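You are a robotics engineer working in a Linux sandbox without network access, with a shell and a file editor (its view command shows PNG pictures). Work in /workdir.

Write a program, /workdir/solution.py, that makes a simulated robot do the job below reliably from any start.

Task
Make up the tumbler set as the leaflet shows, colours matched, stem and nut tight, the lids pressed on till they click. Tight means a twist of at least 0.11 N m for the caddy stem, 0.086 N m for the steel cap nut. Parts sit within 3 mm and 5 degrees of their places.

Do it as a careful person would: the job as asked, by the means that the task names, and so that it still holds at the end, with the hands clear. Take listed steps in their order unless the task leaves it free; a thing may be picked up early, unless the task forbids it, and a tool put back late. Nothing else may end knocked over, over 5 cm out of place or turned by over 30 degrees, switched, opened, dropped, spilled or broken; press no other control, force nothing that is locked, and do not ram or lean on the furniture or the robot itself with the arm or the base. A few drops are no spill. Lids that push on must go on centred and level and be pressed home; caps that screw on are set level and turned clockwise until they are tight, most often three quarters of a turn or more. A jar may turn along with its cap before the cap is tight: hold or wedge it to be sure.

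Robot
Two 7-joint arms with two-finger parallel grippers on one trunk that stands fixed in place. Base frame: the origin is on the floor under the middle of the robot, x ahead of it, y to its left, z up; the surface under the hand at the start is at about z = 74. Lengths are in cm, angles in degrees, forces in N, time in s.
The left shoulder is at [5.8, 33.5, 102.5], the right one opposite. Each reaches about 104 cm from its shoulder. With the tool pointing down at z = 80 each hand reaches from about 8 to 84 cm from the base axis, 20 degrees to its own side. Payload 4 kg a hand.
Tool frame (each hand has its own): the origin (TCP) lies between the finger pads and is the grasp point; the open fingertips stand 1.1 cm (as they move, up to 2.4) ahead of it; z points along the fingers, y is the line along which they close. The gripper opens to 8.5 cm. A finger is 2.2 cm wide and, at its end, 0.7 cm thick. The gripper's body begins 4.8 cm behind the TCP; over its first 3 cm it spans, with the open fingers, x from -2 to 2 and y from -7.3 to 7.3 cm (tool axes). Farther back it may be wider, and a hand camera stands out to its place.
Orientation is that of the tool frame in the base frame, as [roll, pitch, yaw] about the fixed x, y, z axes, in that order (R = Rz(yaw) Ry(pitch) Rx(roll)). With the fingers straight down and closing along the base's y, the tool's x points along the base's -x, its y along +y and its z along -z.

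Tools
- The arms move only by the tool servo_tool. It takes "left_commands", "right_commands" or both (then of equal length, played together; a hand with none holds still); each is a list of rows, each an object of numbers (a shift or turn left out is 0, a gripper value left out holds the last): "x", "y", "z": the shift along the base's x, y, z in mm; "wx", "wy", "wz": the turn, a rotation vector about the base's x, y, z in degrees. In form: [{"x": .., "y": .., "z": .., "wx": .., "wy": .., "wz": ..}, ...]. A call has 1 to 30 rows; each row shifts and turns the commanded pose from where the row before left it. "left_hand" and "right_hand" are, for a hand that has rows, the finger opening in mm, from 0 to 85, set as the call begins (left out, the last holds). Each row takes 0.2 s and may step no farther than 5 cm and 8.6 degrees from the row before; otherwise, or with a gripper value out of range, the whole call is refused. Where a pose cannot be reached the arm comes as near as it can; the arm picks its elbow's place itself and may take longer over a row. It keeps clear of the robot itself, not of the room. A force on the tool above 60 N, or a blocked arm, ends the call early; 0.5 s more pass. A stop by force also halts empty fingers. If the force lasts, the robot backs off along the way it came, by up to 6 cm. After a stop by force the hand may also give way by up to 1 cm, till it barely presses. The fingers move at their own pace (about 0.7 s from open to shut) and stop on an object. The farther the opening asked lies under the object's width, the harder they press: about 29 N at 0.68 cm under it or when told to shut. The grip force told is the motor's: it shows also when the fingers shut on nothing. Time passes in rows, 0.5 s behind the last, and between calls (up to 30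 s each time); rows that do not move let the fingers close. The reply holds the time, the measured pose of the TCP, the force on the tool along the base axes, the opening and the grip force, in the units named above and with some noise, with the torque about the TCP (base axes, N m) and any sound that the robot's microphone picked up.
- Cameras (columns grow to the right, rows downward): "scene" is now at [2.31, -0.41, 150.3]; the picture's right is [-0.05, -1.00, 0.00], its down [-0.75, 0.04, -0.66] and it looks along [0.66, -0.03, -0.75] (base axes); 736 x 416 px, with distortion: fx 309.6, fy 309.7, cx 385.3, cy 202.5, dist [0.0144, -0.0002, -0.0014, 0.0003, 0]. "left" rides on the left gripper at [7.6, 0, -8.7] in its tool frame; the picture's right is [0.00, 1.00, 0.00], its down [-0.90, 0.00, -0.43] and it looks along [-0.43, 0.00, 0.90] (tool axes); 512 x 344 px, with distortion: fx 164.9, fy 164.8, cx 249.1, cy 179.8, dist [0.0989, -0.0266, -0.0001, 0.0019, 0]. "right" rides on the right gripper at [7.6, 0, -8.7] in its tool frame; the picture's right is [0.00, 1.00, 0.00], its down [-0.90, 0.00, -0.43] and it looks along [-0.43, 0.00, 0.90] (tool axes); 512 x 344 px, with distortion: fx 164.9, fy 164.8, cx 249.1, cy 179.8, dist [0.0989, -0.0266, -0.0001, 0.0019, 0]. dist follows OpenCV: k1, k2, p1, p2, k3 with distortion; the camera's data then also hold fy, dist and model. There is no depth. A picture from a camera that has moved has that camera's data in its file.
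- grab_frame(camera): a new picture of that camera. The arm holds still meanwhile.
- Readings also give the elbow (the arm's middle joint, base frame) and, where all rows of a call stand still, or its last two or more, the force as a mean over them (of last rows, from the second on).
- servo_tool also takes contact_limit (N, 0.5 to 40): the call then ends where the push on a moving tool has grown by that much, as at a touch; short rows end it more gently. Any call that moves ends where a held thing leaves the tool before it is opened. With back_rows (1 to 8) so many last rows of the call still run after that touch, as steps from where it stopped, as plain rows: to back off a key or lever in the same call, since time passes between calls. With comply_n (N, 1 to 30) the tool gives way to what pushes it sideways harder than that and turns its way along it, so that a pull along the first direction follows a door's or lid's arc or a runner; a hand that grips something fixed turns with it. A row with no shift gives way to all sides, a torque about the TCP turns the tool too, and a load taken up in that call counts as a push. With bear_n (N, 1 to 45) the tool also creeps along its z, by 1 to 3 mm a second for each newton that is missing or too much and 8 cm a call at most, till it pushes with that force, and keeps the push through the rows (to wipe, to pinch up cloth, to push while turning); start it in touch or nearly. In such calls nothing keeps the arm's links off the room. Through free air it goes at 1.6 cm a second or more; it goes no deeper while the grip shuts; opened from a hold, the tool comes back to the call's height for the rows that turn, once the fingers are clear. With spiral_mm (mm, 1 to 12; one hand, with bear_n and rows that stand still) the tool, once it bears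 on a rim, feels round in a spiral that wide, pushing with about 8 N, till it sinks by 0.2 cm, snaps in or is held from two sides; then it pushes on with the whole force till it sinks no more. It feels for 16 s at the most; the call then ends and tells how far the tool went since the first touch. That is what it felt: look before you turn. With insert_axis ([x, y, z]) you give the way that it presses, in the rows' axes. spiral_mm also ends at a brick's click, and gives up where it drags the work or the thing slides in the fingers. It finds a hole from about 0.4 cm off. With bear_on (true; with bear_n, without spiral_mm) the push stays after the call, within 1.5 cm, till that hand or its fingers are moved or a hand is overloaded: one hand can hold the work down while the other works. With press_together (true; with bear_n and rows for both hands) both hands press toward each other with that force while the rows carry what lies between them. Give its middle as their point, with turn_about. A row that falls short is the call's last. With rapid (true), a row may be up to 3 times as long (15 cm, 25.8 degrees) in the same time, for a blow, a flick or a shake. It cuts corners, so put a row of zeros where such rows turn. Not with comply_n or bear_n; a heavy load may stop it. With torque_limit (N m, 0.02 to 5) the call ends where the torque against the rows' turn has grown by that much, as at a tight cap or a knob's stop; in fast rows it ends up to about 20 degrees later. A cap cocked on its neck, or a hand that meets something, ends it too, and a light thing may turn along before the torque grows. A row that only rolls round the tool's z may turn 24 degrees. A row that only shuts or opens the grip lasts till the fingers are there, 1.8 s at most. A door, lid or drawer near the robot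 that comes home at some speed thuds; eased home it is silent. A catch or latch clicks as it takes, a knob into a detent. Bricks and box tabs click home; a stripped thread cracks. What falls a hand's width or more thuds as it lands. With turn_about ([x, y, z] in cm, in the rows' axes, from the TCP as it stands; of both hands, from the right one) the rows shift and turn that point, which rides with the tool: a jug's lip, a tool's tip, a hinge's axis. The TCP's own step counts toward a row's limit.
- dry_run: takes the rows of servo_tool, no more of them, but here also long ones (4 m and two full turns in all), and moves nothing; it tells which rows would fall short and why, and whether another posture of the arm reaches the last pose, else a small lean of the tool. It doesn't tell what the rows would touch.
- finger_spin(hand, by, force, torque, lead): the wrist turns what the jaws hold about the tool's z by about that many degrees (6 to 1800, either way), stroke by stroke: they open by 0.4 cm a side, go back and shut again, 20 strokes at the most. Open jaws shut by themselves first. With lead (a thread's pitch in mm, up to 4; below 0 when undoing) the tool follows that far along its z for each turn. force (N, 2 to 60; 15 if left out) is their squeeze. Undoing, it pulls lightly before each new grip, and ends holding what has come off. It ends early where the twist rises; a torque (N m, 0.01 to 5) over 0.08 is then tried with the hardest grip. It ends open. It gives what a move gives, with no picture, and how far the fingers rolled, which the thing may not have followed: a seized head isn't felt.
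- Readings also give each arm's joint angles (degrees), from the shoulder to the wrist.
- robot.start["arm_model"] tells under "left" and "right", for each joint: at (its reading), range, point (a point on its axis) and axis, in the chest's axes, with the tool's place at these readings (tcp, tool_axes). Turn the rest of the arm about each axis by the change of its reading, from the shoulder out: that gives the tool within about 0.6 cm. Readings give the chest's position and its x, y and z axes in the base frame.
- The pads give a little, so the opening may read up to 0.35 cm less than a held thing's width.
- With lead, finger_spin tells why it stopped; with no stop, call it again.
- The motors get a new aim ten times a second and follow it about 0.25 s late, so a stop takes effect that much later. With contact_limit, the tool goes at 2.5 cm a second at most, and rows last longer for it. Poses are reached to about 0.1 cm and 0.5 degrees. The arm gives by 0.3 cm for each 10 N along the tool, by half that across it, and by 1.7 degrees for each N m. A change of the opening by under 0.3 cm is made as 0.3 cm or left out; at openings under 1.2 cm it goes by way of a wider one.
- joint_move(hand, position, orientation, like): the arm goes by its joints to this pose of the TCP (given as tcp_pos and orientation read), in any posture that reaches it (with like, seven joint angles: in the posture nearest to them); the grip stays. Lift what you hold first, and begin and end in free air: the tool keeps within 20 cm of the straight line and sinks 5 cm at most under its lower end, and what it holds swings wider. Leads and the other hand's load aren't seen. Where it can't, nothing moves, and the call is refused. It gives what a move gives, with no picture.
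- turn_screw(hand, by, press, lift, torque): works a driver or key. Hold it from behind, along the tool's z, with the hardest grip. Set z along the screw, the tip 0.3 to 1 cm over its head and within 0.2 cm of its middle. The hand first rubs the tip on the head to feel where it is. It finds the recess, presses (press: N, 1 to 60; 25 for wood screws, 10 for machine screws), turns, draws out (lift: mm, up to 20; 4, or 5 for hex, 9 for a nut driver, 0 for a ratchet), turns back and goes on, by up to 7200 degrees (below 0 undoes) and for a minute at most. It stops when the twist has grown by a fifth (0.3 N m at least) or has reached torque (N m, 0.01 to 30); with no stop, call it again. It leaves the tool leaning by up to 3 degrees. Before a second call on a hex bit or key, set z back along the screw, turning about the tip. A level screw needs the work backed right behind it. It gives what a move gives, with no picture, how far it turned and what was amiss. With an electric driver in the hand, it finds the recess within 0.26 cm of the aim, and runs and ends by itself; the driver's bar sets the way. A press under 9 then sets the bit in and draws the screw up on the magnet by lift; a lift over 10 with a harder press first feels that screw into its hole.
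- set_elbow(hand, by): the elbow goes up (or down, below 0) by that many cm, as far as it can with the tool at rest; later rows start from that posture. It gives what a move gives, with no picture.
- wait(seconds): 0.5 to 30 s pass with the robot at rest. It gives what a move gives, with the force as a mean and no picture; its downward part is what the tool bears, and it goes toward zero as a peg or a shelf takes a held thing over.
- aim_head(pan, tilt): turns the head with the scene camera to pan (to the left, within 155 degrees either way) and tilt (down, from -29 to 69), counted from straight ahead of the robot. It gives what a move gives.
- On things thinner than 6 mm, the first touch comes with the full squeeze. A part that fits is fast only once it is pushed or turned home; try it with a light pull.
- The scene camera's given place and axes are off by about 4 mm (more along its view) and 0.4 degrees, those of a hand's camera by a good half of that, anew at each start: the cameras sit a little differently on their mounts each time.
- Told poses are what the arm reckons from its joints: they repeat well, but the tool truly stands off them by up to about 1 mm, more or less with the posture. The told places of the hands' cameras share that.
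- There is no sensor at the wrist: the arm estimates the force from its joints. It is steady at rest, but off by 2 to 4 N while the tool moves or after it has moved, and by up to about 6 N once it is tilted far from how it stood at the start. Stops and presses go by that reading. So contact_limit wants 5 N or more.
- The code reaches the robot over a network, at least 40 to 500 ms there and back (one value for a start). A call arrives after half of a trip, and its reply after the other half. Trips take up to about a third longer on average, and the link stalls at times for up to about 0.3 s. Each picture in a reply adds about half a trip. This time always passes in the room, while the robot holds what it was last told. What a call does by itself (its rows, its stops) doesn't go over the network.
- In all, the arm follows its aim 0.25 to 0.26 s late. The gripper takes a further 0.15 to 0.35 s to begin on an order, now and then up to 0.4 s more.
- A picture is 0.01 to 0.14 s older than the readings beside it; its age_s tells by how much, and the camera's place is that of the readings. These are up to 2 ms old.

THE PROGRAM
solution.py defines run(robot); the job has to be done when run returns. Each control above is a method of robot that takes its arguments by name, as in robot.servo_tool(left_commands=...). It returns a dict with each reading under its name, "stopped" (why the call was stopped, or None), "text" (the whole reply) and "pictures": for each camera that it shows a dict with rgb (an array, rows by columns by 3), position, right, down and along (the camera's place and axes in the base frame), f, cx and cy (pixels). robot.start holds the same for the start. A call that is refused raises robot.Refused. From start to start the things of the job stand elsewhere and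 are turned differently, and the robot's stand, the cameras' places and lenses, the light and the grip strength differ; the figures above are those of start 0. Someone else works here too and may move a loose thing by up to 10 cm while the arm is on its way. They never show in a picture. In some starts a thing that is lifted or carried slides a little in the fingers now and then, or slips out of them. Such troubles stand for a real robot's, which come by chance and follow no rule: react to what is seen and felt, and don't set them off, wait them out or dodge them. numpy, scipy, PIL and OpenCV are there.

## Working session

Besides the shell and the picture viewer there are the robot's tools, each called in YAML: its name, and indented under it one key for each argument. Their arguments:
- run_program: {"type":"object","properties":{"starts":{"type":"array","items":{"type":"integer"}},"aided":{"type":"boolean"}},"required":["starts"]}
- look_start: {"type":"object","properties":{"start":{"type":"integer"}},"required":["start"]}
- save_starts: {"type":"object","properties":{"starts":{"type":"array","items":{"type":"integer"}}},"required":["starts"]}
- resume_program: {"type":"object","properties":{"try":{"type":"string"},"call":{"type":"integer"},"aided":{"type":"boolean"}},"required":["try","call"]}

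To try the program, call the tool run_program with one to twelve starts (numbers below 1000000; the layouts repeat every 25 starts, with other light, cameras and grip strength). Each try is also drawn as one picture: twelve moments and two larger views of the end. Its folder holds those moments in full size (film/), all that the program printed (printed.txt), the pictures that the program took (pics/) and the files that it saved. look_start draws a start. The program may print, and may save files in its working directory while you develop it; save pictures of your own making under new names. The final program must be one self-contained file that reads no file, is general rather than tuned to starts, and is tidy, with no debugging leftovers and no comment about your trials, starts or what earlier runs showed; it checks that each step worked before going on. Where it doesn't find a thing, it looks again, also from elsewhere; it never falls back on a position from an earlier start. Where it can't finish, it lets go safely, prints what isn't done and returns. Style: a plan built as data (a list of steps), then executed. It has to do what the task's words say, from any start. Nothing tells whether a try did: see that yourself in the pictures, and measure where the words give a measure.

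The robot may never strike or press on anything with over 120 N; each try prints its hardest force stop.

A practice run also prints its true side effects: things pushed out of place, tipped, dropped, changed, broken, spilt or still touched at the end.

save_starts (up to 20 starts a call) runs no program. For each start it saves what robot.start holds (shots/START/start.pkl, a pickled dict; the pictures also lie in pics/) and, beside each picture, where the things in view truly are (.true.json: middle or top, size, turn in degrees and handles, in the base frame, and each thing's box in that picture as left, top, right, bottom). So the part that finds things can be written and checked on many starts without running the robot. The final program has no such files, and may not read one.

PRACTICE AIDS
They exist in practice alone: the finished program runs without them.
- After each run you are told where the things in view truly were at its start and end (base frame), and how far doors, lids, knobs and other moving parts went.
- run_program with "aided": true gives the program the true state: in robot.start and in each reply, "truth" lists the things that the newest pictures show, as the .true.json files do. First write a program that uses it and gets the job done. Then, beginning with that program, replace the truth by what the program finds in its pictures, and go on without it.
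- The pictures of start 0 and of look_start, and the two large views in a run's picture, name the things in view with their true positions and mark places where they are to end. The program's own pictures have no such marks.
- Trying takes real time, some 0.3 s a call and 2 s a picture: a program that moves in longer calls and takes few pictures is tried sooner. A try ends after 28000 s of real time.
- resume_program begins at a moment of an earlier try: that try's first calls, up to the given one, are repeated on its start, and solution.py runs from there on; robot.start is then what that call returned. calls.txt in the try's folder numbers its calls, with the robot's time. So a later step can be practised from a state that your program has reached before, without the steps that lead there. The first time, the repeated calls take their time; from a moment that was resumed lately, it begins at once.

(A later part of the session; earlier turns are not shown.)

View /tmp/end_scene.png

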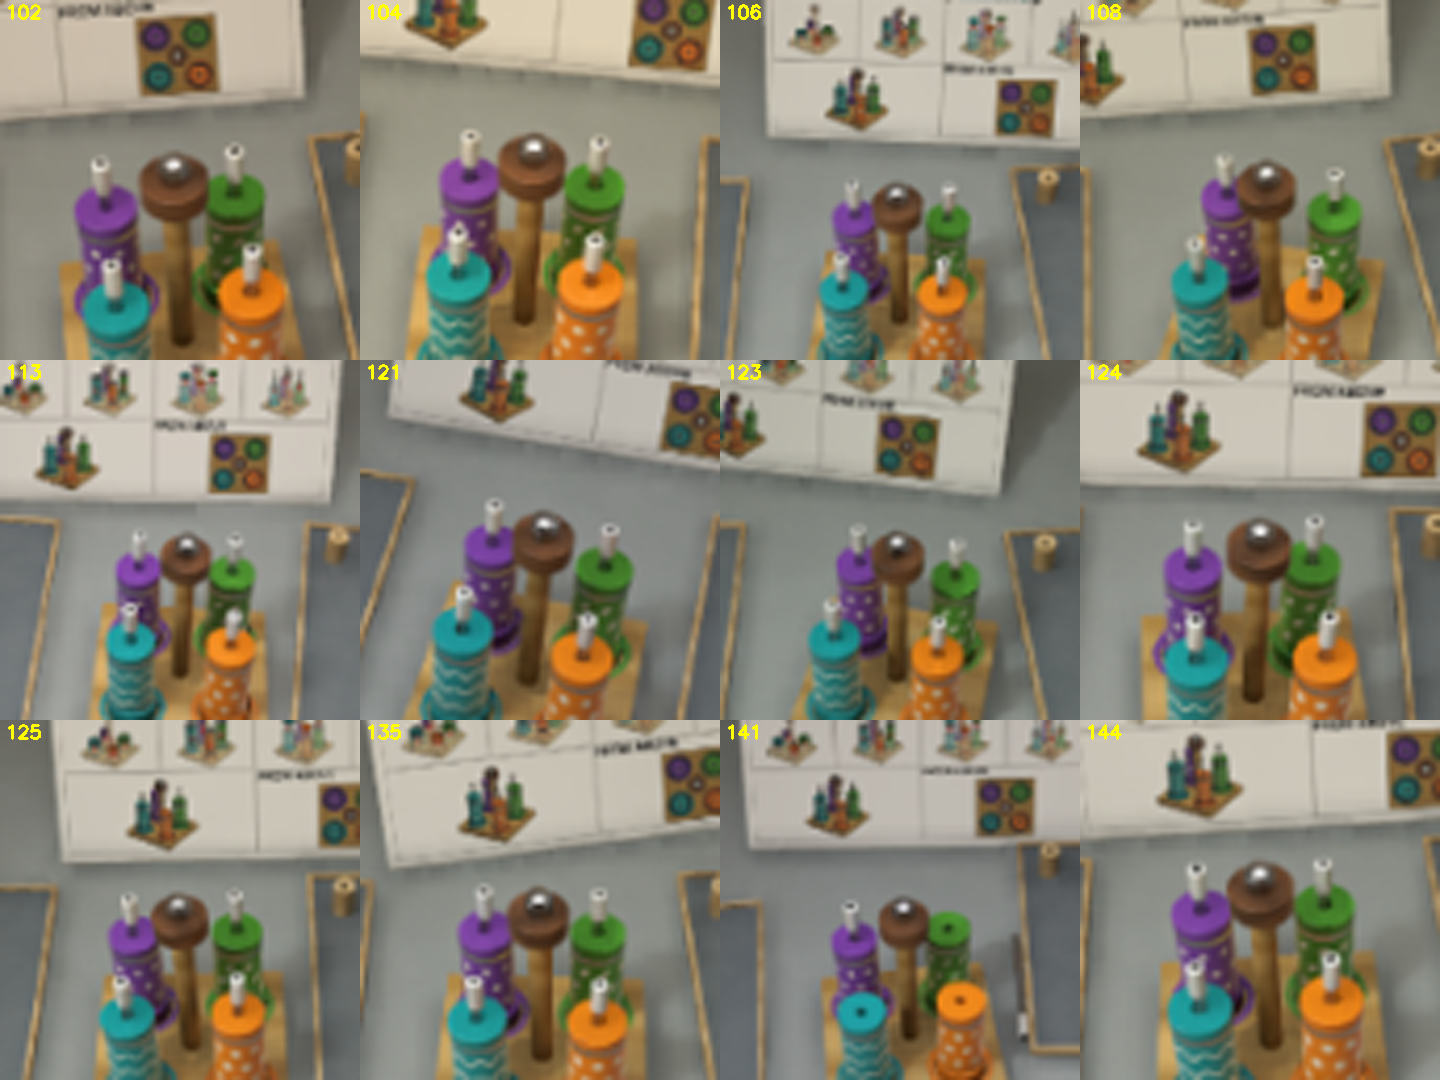

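View /tmp/end_hand.png

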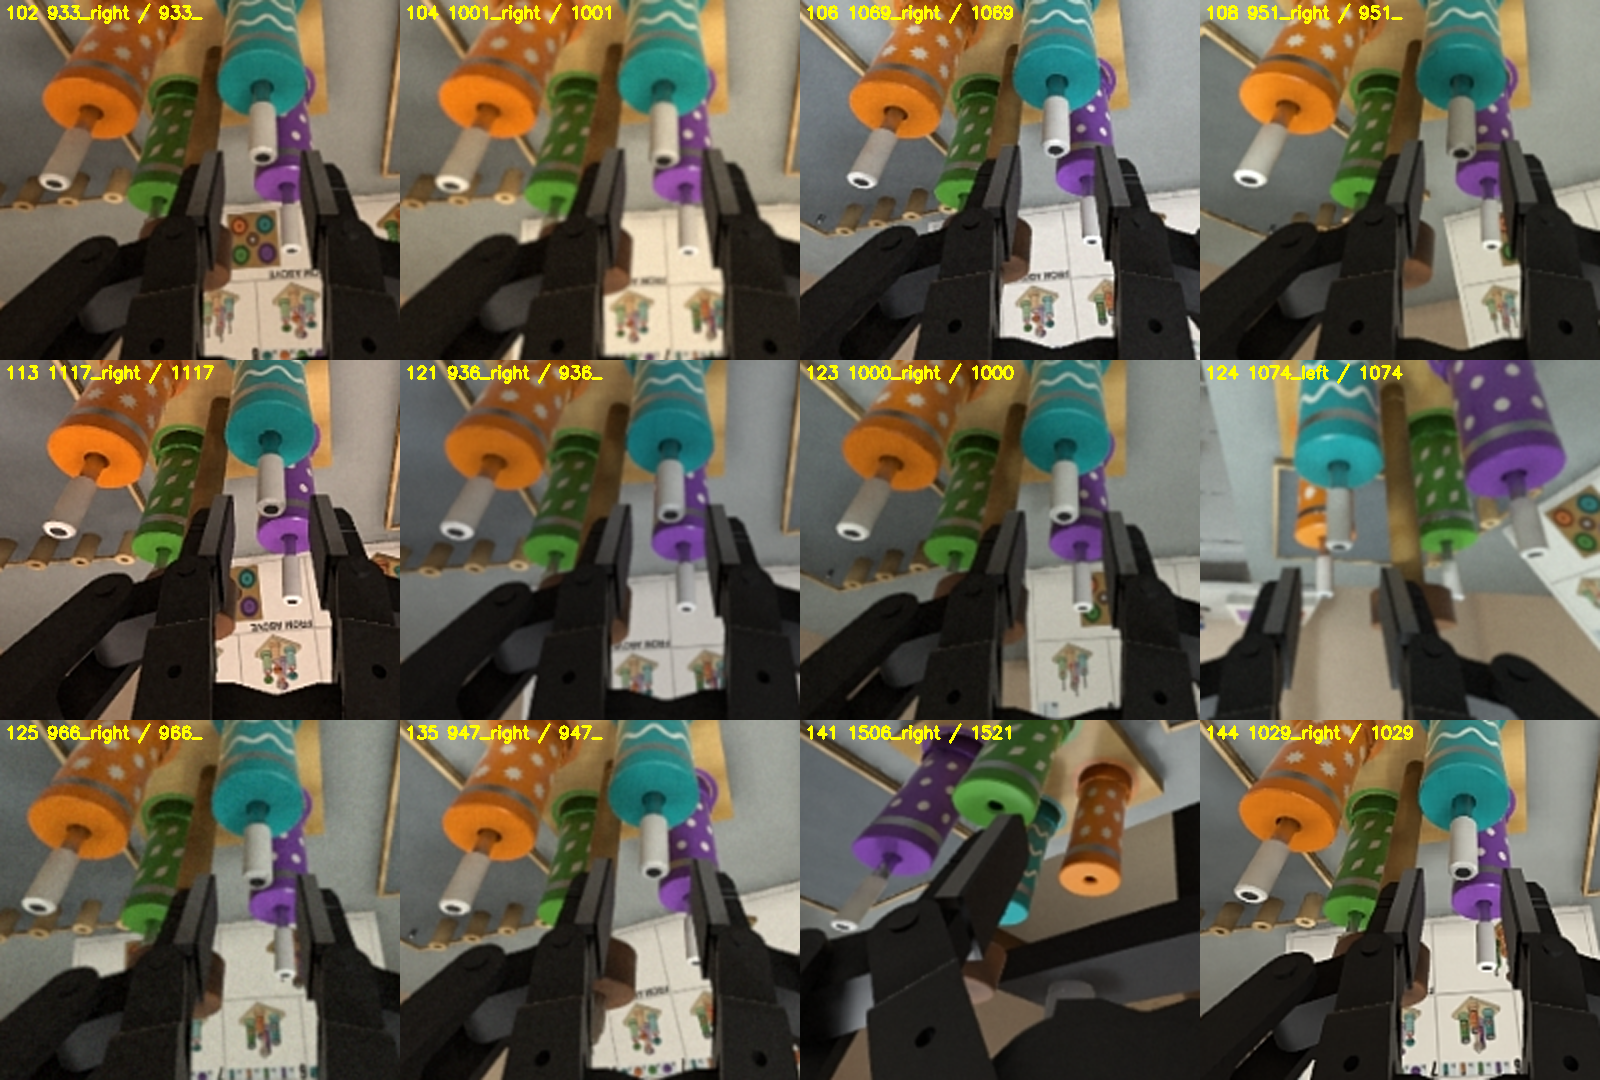

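```bash
cd /workdir && cat dev/pm.py; ls runs/074_start141/pics | grep png | sort -n | tail -170 | tr '\n' ' '; grep -n "def \|^class " src/50_bench.py src/60_job.py src/40_room.py src/70_plan.py
```

```text
import sys, cv2, numpy as np, glob
run=sys.argv[1]; t=[]
for n in sys.argv[2:]:
    f=glob.glob(f'/workdir/runs/{run}/pics/{int(n):03d}_*.png')[0]
    im=cv2.resize(cv2.imread(f),(512,344)); cv2.putText(im,f.split('/')[-1][:-4],(5,18),0,0.6,(0,255,255),2); t.append(im)
while len(t)%3: t.append(0*t[0])
cv2.imwrite('/tmp/m.png',np.vstack([np.hstack(t[i:i+3]) for i in range(0,len(t),3)]))
698_left.png 702_left.png 708_left.png 713_left.png 718_left.png 722_left.png 729_left.png 734_right.png 740_right.png 744_right.png 750_right.png 754_right.png 765_right.png 770_right.png 774_right.png 781_right.png 785_right.png 796_right.png 801_right.png 806_right.png 811_right.png 815_right.png 824_right.png 830_right.png 835_right.png 841_right.png 845_right.png 857_left.png 864_left.png 869_left.png 879_left.png 888_right.png 893_right.png 900_right.png 904_right.png 907_right.png 911_right.png 915_right.png 918_right.png 922_right.png 935_right.png 938_right.png 941_right.png 945_right.png 950_right.png 953_right.png 957_right.png 969_right.png 973_right.png 976_right.png 979_right.png 983_right.png 986_right.png 990_right.png 1004_right.png 1008_right.png 1011_right.png 1014_right.png 1018_right.png 1022_right.png 1026_right.png 1041_right.png 1044_right.png 1047_right.png 1050_right.png 1055_right.png 1058_right.png 1062_right.png 1067_right.png 1070_right.png 1074_right.png 1079_right.png 1082_right.png 1085_right.png 1098_right.png 1102_right.png 1105_right.png 1110_right.png 1115_right.png 1118_right.png 1122_right.png 1135_right.png 1139_right.png 1142_right.png 1146_right.png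 1152_right.png 1155_right.png 1159_right.png 1166_left.png 1170_right.png 1174_right.png 1177_right.png 1181_right.png 1186_right.png 1189_right.png 1192_right.png 1197_right.png 1209_right.png 1213_right.png 1216_right.png 1220_right.png 1225_right.png 1228_right.png 1232_right.png 1237_right.png 1240_right.png 1244_right.png 1250_right.png 1253_right.png 1257_right.png 1263_left.png 1268_right.png 1271_right.png 1274_right.png 1278_right.png 1282_right.png 1286_right.png 1290_right.png 1294_scene.png 1297_right.png 1301_right.png 1305_right.png 1309_right.png 1312_right.png 1315_right.png 1319_right.png 1324_right.png 1327_right.png 1331_right.png 1336_right.png 1339_right.png 1343_right.png 1349_left.png 1355_right.png 1358_right.png 1361_right.png 1365_right.png 1371_right.png 1374_right.png 1377_right.png 1381_right.png 1394_right.png 1398_right.png 1401_right.png 1405_right.png 1410_right.png 1413_right.png 1418_right.png 1423_right.png 1426_right.png 1430_right.png 1444_right.png 1447_right.png 1450_right.png 1453_right.png 1458_right.png 1461_right.png 1465_right.png 1470_right.png 1483_right.png 1487_right.png 1490_right.png 1494_right.png 1499_right.png 1502_right.png 1506_right.png 1511_right.png 1514_right.png 1517_right.png 1521_right.png src/50_bench.py:7:class Bench:
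src/50_bench.py:10:    def __init__(self):
src/50_bench.py:16:    def of_kind(self, kind):
src/50_bench.py:19:    def part(self, kind, colour=None):
src/50_bench.py:22:    def things(self, *but):
src/50_bench.py:25:    def loose(self, *but):
src/50_bench.py:29:    def lost(self):
src/50_bench.py:32:    def coloured(self):
src/50_bench.py:38:    def room(self, *but):
src/50_bench.py:41:    def fill_stands(self):
src/50_bench.py:47:    def place_caddy(self, view):
src/50_bench.py:54:    def place_holders(self, view):
src/50_bench.py:70:    def search(self, view):
src/50_bench.py:75:    def glinting(self, view):
src/50_bench.py:80:    def patches(self, view, part):
src/50_bench.py:93:    def likely_places(self, view, part):
src/50_bench.py:107:    def nut_places(self, near):
src/50_bench.py:120:    def measure_fallen(self, views, part, place, guess):
src/50_bench.py:132:    def spot_near(self, view, part, within):
src/50_bench.py:137:    def sighted(self, view, part, within=1.2, needed=0.55):
src/50_bench.py:146:    def identify(self, view, part):
src/50_bench.py:148:        def merit(candidate):
src/50_bench.py:161:    def note_moves(self, view, *but):
src/50_bench.py:171:    def caddy_sighted(self, view):
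src/50_bench.py:187:    def knocked_out(self, view, part):
src/60_job.py:8:class Fitting:
src/60_job.py:25:    def hold_at(self, height, bite, lean):
src/60_job.py:29:    def hold(self, lean):
src/60_job.py:35:    def odd_holds(self, part):
src/60_job.py:54:    def serves(self, hold):
src/60_job.py:92:def reaches(room, arm, stances, width, rise, target, roll=USUAL_ROLL):
src/60_job.py:113:def pressing_stances(point, width, leans):
src/60_job.py:119:def opening(part):
src/60_job.py:124:def clears(part, hold, tilt):
src/60_job.py:130:def resting_sides(part):
src/60_job.py:135:def landing_tilts(part, hold, side):
src/60_job.py:154:class Job:
src/60_job.py:155:    def __init__(self, robot):
src/60_job.py:163:    def way(self, arm, choices, rise):
src/60_job.py:170:    def go(self, arm, choices, rise=0.0):
src/60_job.py:183:    def park(self, arm):
src/60_job.py:185:        def follow_route(goal):
src/60_job.py:200:    def set_jaws(self, arm, widths, stance):
src/60_job.py:207:    def nearest_arm(self, place):
src/60_job.py:210:    def arm_for(self, place):
src/60_job.py:216:    def scene_view(self):
src/60_job.py:221:    def survey(self):
src/60_job.py:235:    def calibrate(self, arm):
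src/60_job.py:251:    def look_down(self, arm, y):
src/60_job.py:257:    def look_over(self, arm):
src/60_job.py:274:    def get_bearings(self):
src/60_job.py:292:    def check_caddy(self, arm):
src/60_job.py:298:    def draw_caddy_near(self, arm):
src/60_job.py:302:        def pinch():
src/60_job.py:323:    def lookouts(self, part):
src/60_job.py:331:    def viewpoints(self, arm, place, azimuth, height):
src/60_job.py:344:    def look_round(self, place, height):
src/60_job.py:346:        def sides_for(arm):
src/60_job.py:361:    def tell_ends(self, arm, part, views):
src/60_job.py:374:    def study(self, part, place):
src/60_job.py:398:    def find(self, part, seat=None):
src/60_job.py:421:    def find_caddy_again(self):
src/60_job.py:433:    def reachable(self, arm, part, stances, width, place, rise, roll):
src/60_job.py:439:    def takings(self, arm, part, hold, pose, roll=USUAL_ROLL):
src/60_job.py:448:    def leavings(self, arm, part, hold, place, rise, tilt=0.0, roll=USUAL_ROLL):
src/60_job.py:454:    def landings(self, arm, part, hold, side):
src/60_job.py:459:        def lies_well(stance):
src/60_job.py:473:    def free_spots(self, part, reach):
src/60_job.py:484:    def can_carry(self, arm, part, hold, take, leave):
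src/60_job.py:488:    def choose_grasp(self, part, pose, goal, rise):
src/60_job.py:508:    def best_taking(self, arm, part, holds):
src/60_job.py:517:    def choose_detour(self, part):
src/60_job.py:532:    def sight_before_taking(self, arm, part):
src/60_job.py:551:    def grip(self, arm, part, stance):
src/60_job.py:570:    def grip_crosswise(self, arm, part, hold, stance):
src/60_job.py:581:    def pick(self, part, arm, hold, stances):
src/60_job.py:608:    def drags(self, part):
src/60_job.py:625:    def drag_out(self, part):
src/60_job.py:640:    def fish_out(self, nut, well):
src/60_job.py:672:    def make_room(self, part, shifted):
src/60_job.py:682:    def take(self, part, goal, rise, shifted):
src/60_job.py:700:    def can_deliver(self, arm, goal, rise):
src/60_job.py:705:    def fetch(self, part, goal, rise):
src/60_job.py:732:    def measure_load(self, arm, view, spread=(0.1, 0.03, 0.1, 0.3, 1.0), slid=False):
src/60_job.py:752:    def let_go(self, arm, foot, width=None):
src/60_job.py:760:    def put_down(self, arm, suits=lambda pose: True):
src/60_job.py:762:        def suitable(spot, tilt, stances):
src/60_job.py:784:    def fitted(self, kind, well):
src/60_job.py:790:    def seat(self, kind, well):
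src/60_job.py:800:    def part_for(self, kind, well):
src/60_job.py:810:    def measure_fitted(self, view, part, spread):
src/60_job.py:819:    def find_foot(self, arm, lid, azimuth):
src/60_job.py:831:    def line_up(self, arm, well, azimuth, miss):
src/60_job.py:846:    def touch_down(self, arm, seated):
src/60_job.py:859:    def lower(self, arm, seated):
src/60_job.py:866:        def short():
src/60_job.py:887:    def insert(self, arm, well, rise):
src/60_job.py:901:    def fit(self, kind, well=None):
src/60_job.py:911:    def press_lid(self, well):
src/60_job.py:941:    def regrip(self, arm, part):
src/60_job.py:943:        def stance(rise):
src/60_job.py:962:    def stroke(self, arm, part):
src/60_job.py:987:    def screw_down(self, kind):
src/60_job.py:1022:    def back_off(self):
src/60_job.py:1038:    def recover(self, trouble):
src/60_job.py:1047:    def withdraw(self):
src/40_room.py:13:class Room:
src/40_room.py:16:    def __init__(self, things, trays, caddy):
src/40_room.py:21:    def floor(self, places, margin=0.3):
src/40_room.py:30:    def bedded(self, shape, middle, azimuth):
src/40_room.py:43:    def hand_gap(self, stance, width):
src/40_room.py:52:    def part_gap(self, part):
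src/40_room.py:61:    def admits(self, part, views):
src/40_room.py:70:    def bears(self, part, feet, axes):
src/40_room.py:83:    def gap(self, hand, stance):
src/40_room.py:88:    def in_sight(self, points, eye):
src/40_room.py:93:    def route(self, hand, start, goal):
src/40_room.py:106:        def free(stance):
src/40_room.py:112:        def burden(stance):
src/40_room.py:118:        def passable(first, second):
src/40_room.py:134:def waypoints(start, goal, count, spread):
src/40_room.py:146:def middle_first(items):
src/40_room.py:151:def cheapest_way(costs, passable):
src/70_plan.py:8:class Step:
src/70_plan.py:18:def make_plan():
src/70_plan.py:33:def carry_out(job, step):
src/70_plan.py:48:def run(robot):
```

View /workdir/runs/074_start141/film.png

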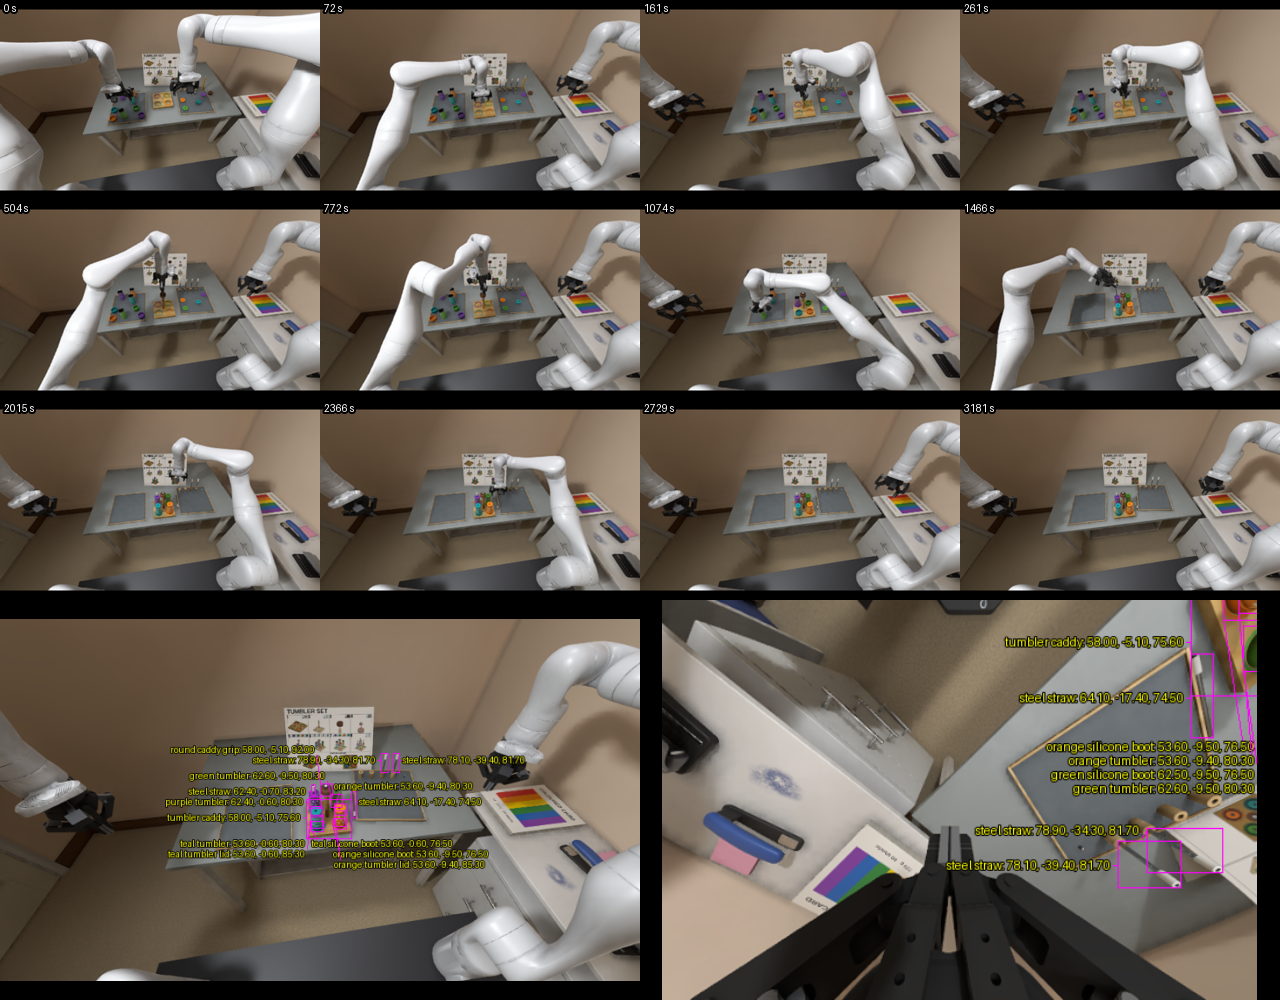

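```bash
cd /workdir && python dev/pm.py 074_start141 941 945 950 957 969 973 1004 1008 1041 1044 1098 1102; sed -n 880,1110p runs/074_start141/calls.txt | awk '{printf "%s:%s ", $1, substr($4,1,5)} END{print ""}'; sed -n 1,155p src/60_job.py
```

```text
880:grab_ 881:servo 882:servo 883:set_e 884:servo 885:grab_ 886:servo 887:servo 888:grab_ 889:servo 890:set_e 891:servo 892:grab_ 893:servo 894:servo 895:servo 896:servo 897:servo 898:servo 899:servo 900:servo 901:set_e 902:servo 903:grab_ 904:servo 905:servo 906:servo 907:grab_ 908:servo 909:servo 910:grab_ 911:servo 912:servo 913:grab_ 914:servo 915:servo 916:servo 917:grab_ 918:servo 919:servo 920:grab_ 921:servo 922:set_e 923:servo 924:grab_ 925:servo 926:servo 927:servo 928:servo 929:servo 930:servo 931:servo 932:set_e 933:servo 934:servo 935:set_e 936:servo 937:grab_ 938:servo 939:servo 940:servo 941:grab_ 942:servo 943:servo 944:grab_ 945:servo 946:servo 947:grab_ 948:servo 949:servo 950:servo 951:grab_ 952:servo 953:servo 954:servo 955:grab_ 956:servo 957:set_e 958:servo 959:grab_ 960:servo 961:servo 962:set_e 963:servo 964:servo 965:servo 966:servo 967:servo 968:servo 969:servo 970:set_e 971:servo 972:servo 973:grab_ 974:servo 975:servo 976:grab_ 977:servo 978:servo 979:grab_ 980:servo 981:servo 982:grab_ 983:servo 984:servo 985:set_e 986:servo 987:grab_ 988:servo 989:servo 990:grab_ 991:servo 992:set_e 993:servo 994:grab_ 995:servo 996:set_e 997:servo 998:grab_ 999:servo 1000:servo 1001:grab_ 1002:servo 1003:set_e 1004:servo 1005:grab_ 1006:servo 1007:servo 1008:set_e 1009:servo 1010:grab_ 1011:servo 1012:servo 1013:grab_ 1014:servo 1015:servo 1016:grab_ 1017:servo 1018:servo 1019:set_e 1020:servo 1021:servo 1022:servo 1023:servo 1024:servo 1025:servo 1026:servo 1027:set_e 1028:servo 1029:grab_ 1030:servo 1031:servo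 1032:servo 1033:grab_ 1034:servo 1035:servo 1036:grab_ 1037:servo 1038:set_e 1039:servo 1040:grab_ 1041:servo 1042:servo 1043:set_e 1044:servo 1045:grab_ 1046:servo 1047:servo 1048:grab_ 1049:servo 1050:set_e 1051:servo 1052:grab_ 1053:servo 1054:servo 1055:servo 1056:servo 1057:servo 1058:servo 1059:servo 1060:set_e 1061:servo 1062:servo 1063:set_e 1064:servo 1065:grab_ 1066:servo 1067:servo 1068:servo 1069:grab_ 1070:servo 1071:servo 1072:grab_ 1073:servo 1074:set_e 1075:servo 1076:grab_ 1077:servo 1078:servo 1079:set_e 1080:servo 1081:grab_ 1082:servo 1083:servo 1084:grab_ 1085:servo 1086:set_e 1087:servo 1088:grab_ 1089:set_e 1090:servo 1091:set_e 1092:servo 1093:servo 1094:servo 1095:grab_ 1096:servo 1097:servo 1098:servo 1099:grab_ 1100:servo 1101:set_e 1102:servo 1103:grab_ 1104:servo 1105:servo 1106:grab_ 1107:servo 1108:set_e 1109:servo 1110:grab_ 


# ----------------------------------------------------------------------------------------------
# How the parts are handled
# ----------------------------------------------------------------------------------------------

@dataclass(frozen=True)
class Fitting:
    """How a kind of part is held and where it goes.

    The jaws take it by `diameter`, or by up to `give` less, between the heights `lowest` and `top`, with one of the
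    `leans`. When fitted, its foot is `seat` above the caddy's top, having gone `depth` into or over the part of the
    kind `base`. Until it is screwed or pressed home, it stands `proud` of its seat.
    """
    diameter: float
    lowest: float
    top: float
    leans: tuple
    seat: float
    depth: float
    base: str = None
    proud: float = 0.0
    give: float = 0.0

    def hold_at(self, height, bite, lean):
        """The part's pose in the tool frame when the fingertips go `bite` past a height on its axis."""
        return Stance.aimed(UP * height, tip_reach(self.diameter) - bite, 0, lean).pose.inverse()

    def hold(self, lean):
        """The usual hold at a lean."""
        tips = self.lowest + 1.1 * abs(math.sin(math.radians(lean)))
        bite = min(1.5, (self.top - tips) / 2 / math.cos(math.radians(lean)))
        return self.hold_at(tips + bite * math.cos(math.radians(lean)), bite, lean)

    def odd_holds(self, part):
        """For each lean and height, the holds that get enough of the part between the pads, as (worth, hold)."""
        ends = [z for radius, *ends in part.shape.sections if radius > part.shape.radius - 0.25 for z in ends]
        bottom, top, tip = min(ends), max(ends), tip_reach(self.diameter)
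        core, skin = UP * np.arange(bottom + 0.05, top, 0.1)[:, None], replace(part, pose=Pose(np.zeros(3))).skin()
        levels = [(bottom + top) / 2 + steps(1, 0.33)] if top - bottom < 3 else np.arange(top - 1.8, 1.5, -2.7)[:, None]
        for lean, heights in product(steps(180 if part.pose.tilt > 110 else 130, 10), levels):
            holds = []
            for height, bite in grid(heights, BITES):
                hold = self.hold_at(height, bite, lean)
                along, _, ahead = hold.place(core).T
                pinched = (abs(along) < 1.0) & (ahead < tip - 0.15) & (ahead > tip - 3)
                if (pinched.sum() > 3 and hold.place(skin)[:, 2].min() > -4.3
                        and any(clears(part, hold, sign * part.pose.tilt) for sign in (1, -1))):
                    firm = min(0.1 * pinched.sum(), 1.6) + 0.6 * min(tip - ahead[pinched].mean(), 1.3)
                    holds.append((firm - 0.3 * abs(along[pinched].mean()) - abs(lean) / 60
                                  - abs(height - (bottom + top) / 2) / 15, hold))
            yield sorted(holds, key=lambda entry: -entry[0])

    def serves(self, hold):
        """Whether a hold is fit for putting the part in: it leans about as usual and leaves the foot free."""
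        lowest = hold.local(hand_corners(self.diameter)[:8])[:, 2].min()
        return (min(self.leans) - 14 < lean_of(hold) < max(self.leans) + 8
                and lowest > min(self.lowest, self.depth) - 0.3)


FITTINGS = {
    "stem": Fitting(1.8, 11.7, 15.0, (0, 8, 15, 25), -0.1, 1.2, proud=0.5),
    "grip": Fitting(4.4, 0.3, 1.8, (0, 10, 20), 14.9, 2.9, "stem"),
    "nut": Fitting(1.94, 0.4, 1.3, (0,), 16.7, 1.1, "stem", proud=0.6),
    "boot": Fitting(5.0, 1.2, 2.6, (12, 18, 24), -1.0, 1.0, give=1.6),
    "tumbler": Fitting(4.2, 6.5, 9.5, (10, 18, 26, 0), -0.6, 2.2, "boot"),
    "lid": Fitting(4.4, 0.65, 1.7, (0, 8, 15, 22), 8.2, 0.7, "tumbler", proud=0.1),
    "straw": Fitting(1.2, 11.0, 14.2, (20, 10, 30, 0, -10, 40, 55), -0.1, 10.0, "lid", give=0.4),
}
BITES = (1.3, 0.9, 0.45, 0.2, -0.1, -0.35, -0.6)
THREADS = {"stem": (0.125, 1330), "nut": (0.1, 2030)}  # pitch, and the degrees for which the thread surely runs free
SCREW_PRESS = 8.0
STROKE, LONG_STEP, SHORT_STEP = 270.0, 90.0, 16.0
CUP_PRESSES, LID_TOUCHES, LID_PRESSES = (12, 20), (5, 8, 12), (20, 30, 38, 45)
PRESSING_WIDTH = 1.3
# Where else to aim after a miss, along and across the pads.
MISSES = ((0, 0), (0, 0), (-0.15, 0), (0.15, 0), (0, 0.15), (0, -0.15), (-0.33, 0), (0, 0), (0.33, 0),
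          (-0.25, 0.17), (-0.25, -0.17), (0.25, 0.17), (0.25, -0.17), (-0.5, 0), (0.5, 0))
SLACK, TIGHT_SLACK = 1.8, 1.0
LIFT = 4.0
DRAGS, DRAG_PRESS = (5.0, 3.0, 1.8), 6.0
HOVER = 1.5
CLEAR_HEIGHT = 90.0
ELBOW_ROOM = 14.0
PARKED = (42.0, 52.0, 104.0)
PARKED_JOINTS = (-75, 34, -79, 89, 33, 84, 130)
USUAL_ROLL = 130.0
WORKING_X = 58.0
CALIBRATION_VIEWS = ((12, 0, 5), (5, 0, 30), (7, 55, 10), (7, 110, 0))


def reaches(room, arm, stances, width, rise, target, roll=USUAL_ROLL):
    """Those of the stances to which a hand can come down by `rise`, as (merit, stance), the best first.

    A good one has room round the hand and within its reach, shows the target to the camera, and is near the `roll`.
    """
    found = []
    for stance in stances:
        if abs(stance.lean) > 85 or abs(stance.bank) > 31:
            continue
        ease = min(arm.chain.ease(stance), arm.chain.ease(stance.raised(rise + 1)))
        if ease > 0 and abs(arm.chain.roll(stance)) < 162:
            gaps = np.array([room.hand_gap(stance.raised(height), width) for height in np.linspace(0, rise, 4)])
            gap, above_floor = gaps.min(axis=0)
            if gap > 0.3 and above_floor > 0.12:
                sight = room.in_sight(target + 2 * ring(8), stance.raised(rise).pose.place(arm.seat.pos))
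                strain = abs(arm.chain.roll(stance) - roll) / 700 + abs(stance.bank) / 30
                strain += sum(stance.raised(rise).apart(bump) < 5 for bump in arm.bumps)
                found.append((min(gap, 1.6) + 0.15 * min(ease, 4) + sight - strain, stance))
    return sorted(found, key=lambda entry: -entry[0])


def pressing_stances(point, width, leans):
    """Stances all round that have the fingertips on a point; their lower edge, if the hand leans."""
    stances = [Stance.aimed(point, tip_reach(width), azimuth, lean) for lean in leans for azimuth in range(0, 360, 10)]
    return [stance.shifted(-1.1 * np.sign(stance.lean) * stance.pose.rot[:, 0]) for stance in stances]


def opening(part):
    """How wide the jaws come for a part: narrowly if it has been studied, since it may lie close to something."""
    return FITTINGS[part.kind].diameter + (TIGHT_SLACK if part.studied else SLACK)


def clears(part, hold, tilt):
    """Whether the hand stays off a level surface on which the held part rests at a tilt."""
    stance = Stance.holding(hold, part.shape.resting(np.zeros(3), 0, tilt), 0)
    return abs(stance.lean) < 75 and stance.pose.place(hand_corners(FITTINGS[part.kind].diameter))[:, 2].min() > 0.08


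def resting_sides(part):
    """The sides on which a part may be set down, the most useful first."""
    return ("side", "foot") if part.kind == "straw" else ("foot", "side", "head")


def landing_tilts(part, hold, side):
    """The tilts from which a held part drops onto its foot, side or head, chosen to spare the hand a steep lean.

    A slender part is set down squarely, and on its foot only if the camera sees its length.
    """
    lean, middle, slender = abs(lean_of(hold)), part.shape.height / 2, part.shape.slender
    tipping = max(math.degrees(math.atan2(radius, middle - bottom))
                  for radius, bottom, _ in part.shape.sections if bottom < middle)
    if side == "foot" and slender:
        tilts = [0.0] if lean_of(hold) > -25 else []
    elif side == "foot":
        tilts = sorted({np.clip(lean - 32, 0, share * tipping) for share in (0.45, 0.85)})
    elif side == "side":
        tilts = [part.shape.lying if slender else np.clip(lean - 50, 75, 105)] if lean > (35 if slender else 65) else []
    else:
        tilts = [180.0] if lean > 145 else []
    return [-math.copysign(tilt, lean_of(hold)) for tilt in tilts]


class Job:
    def __init__(self, robot):
```

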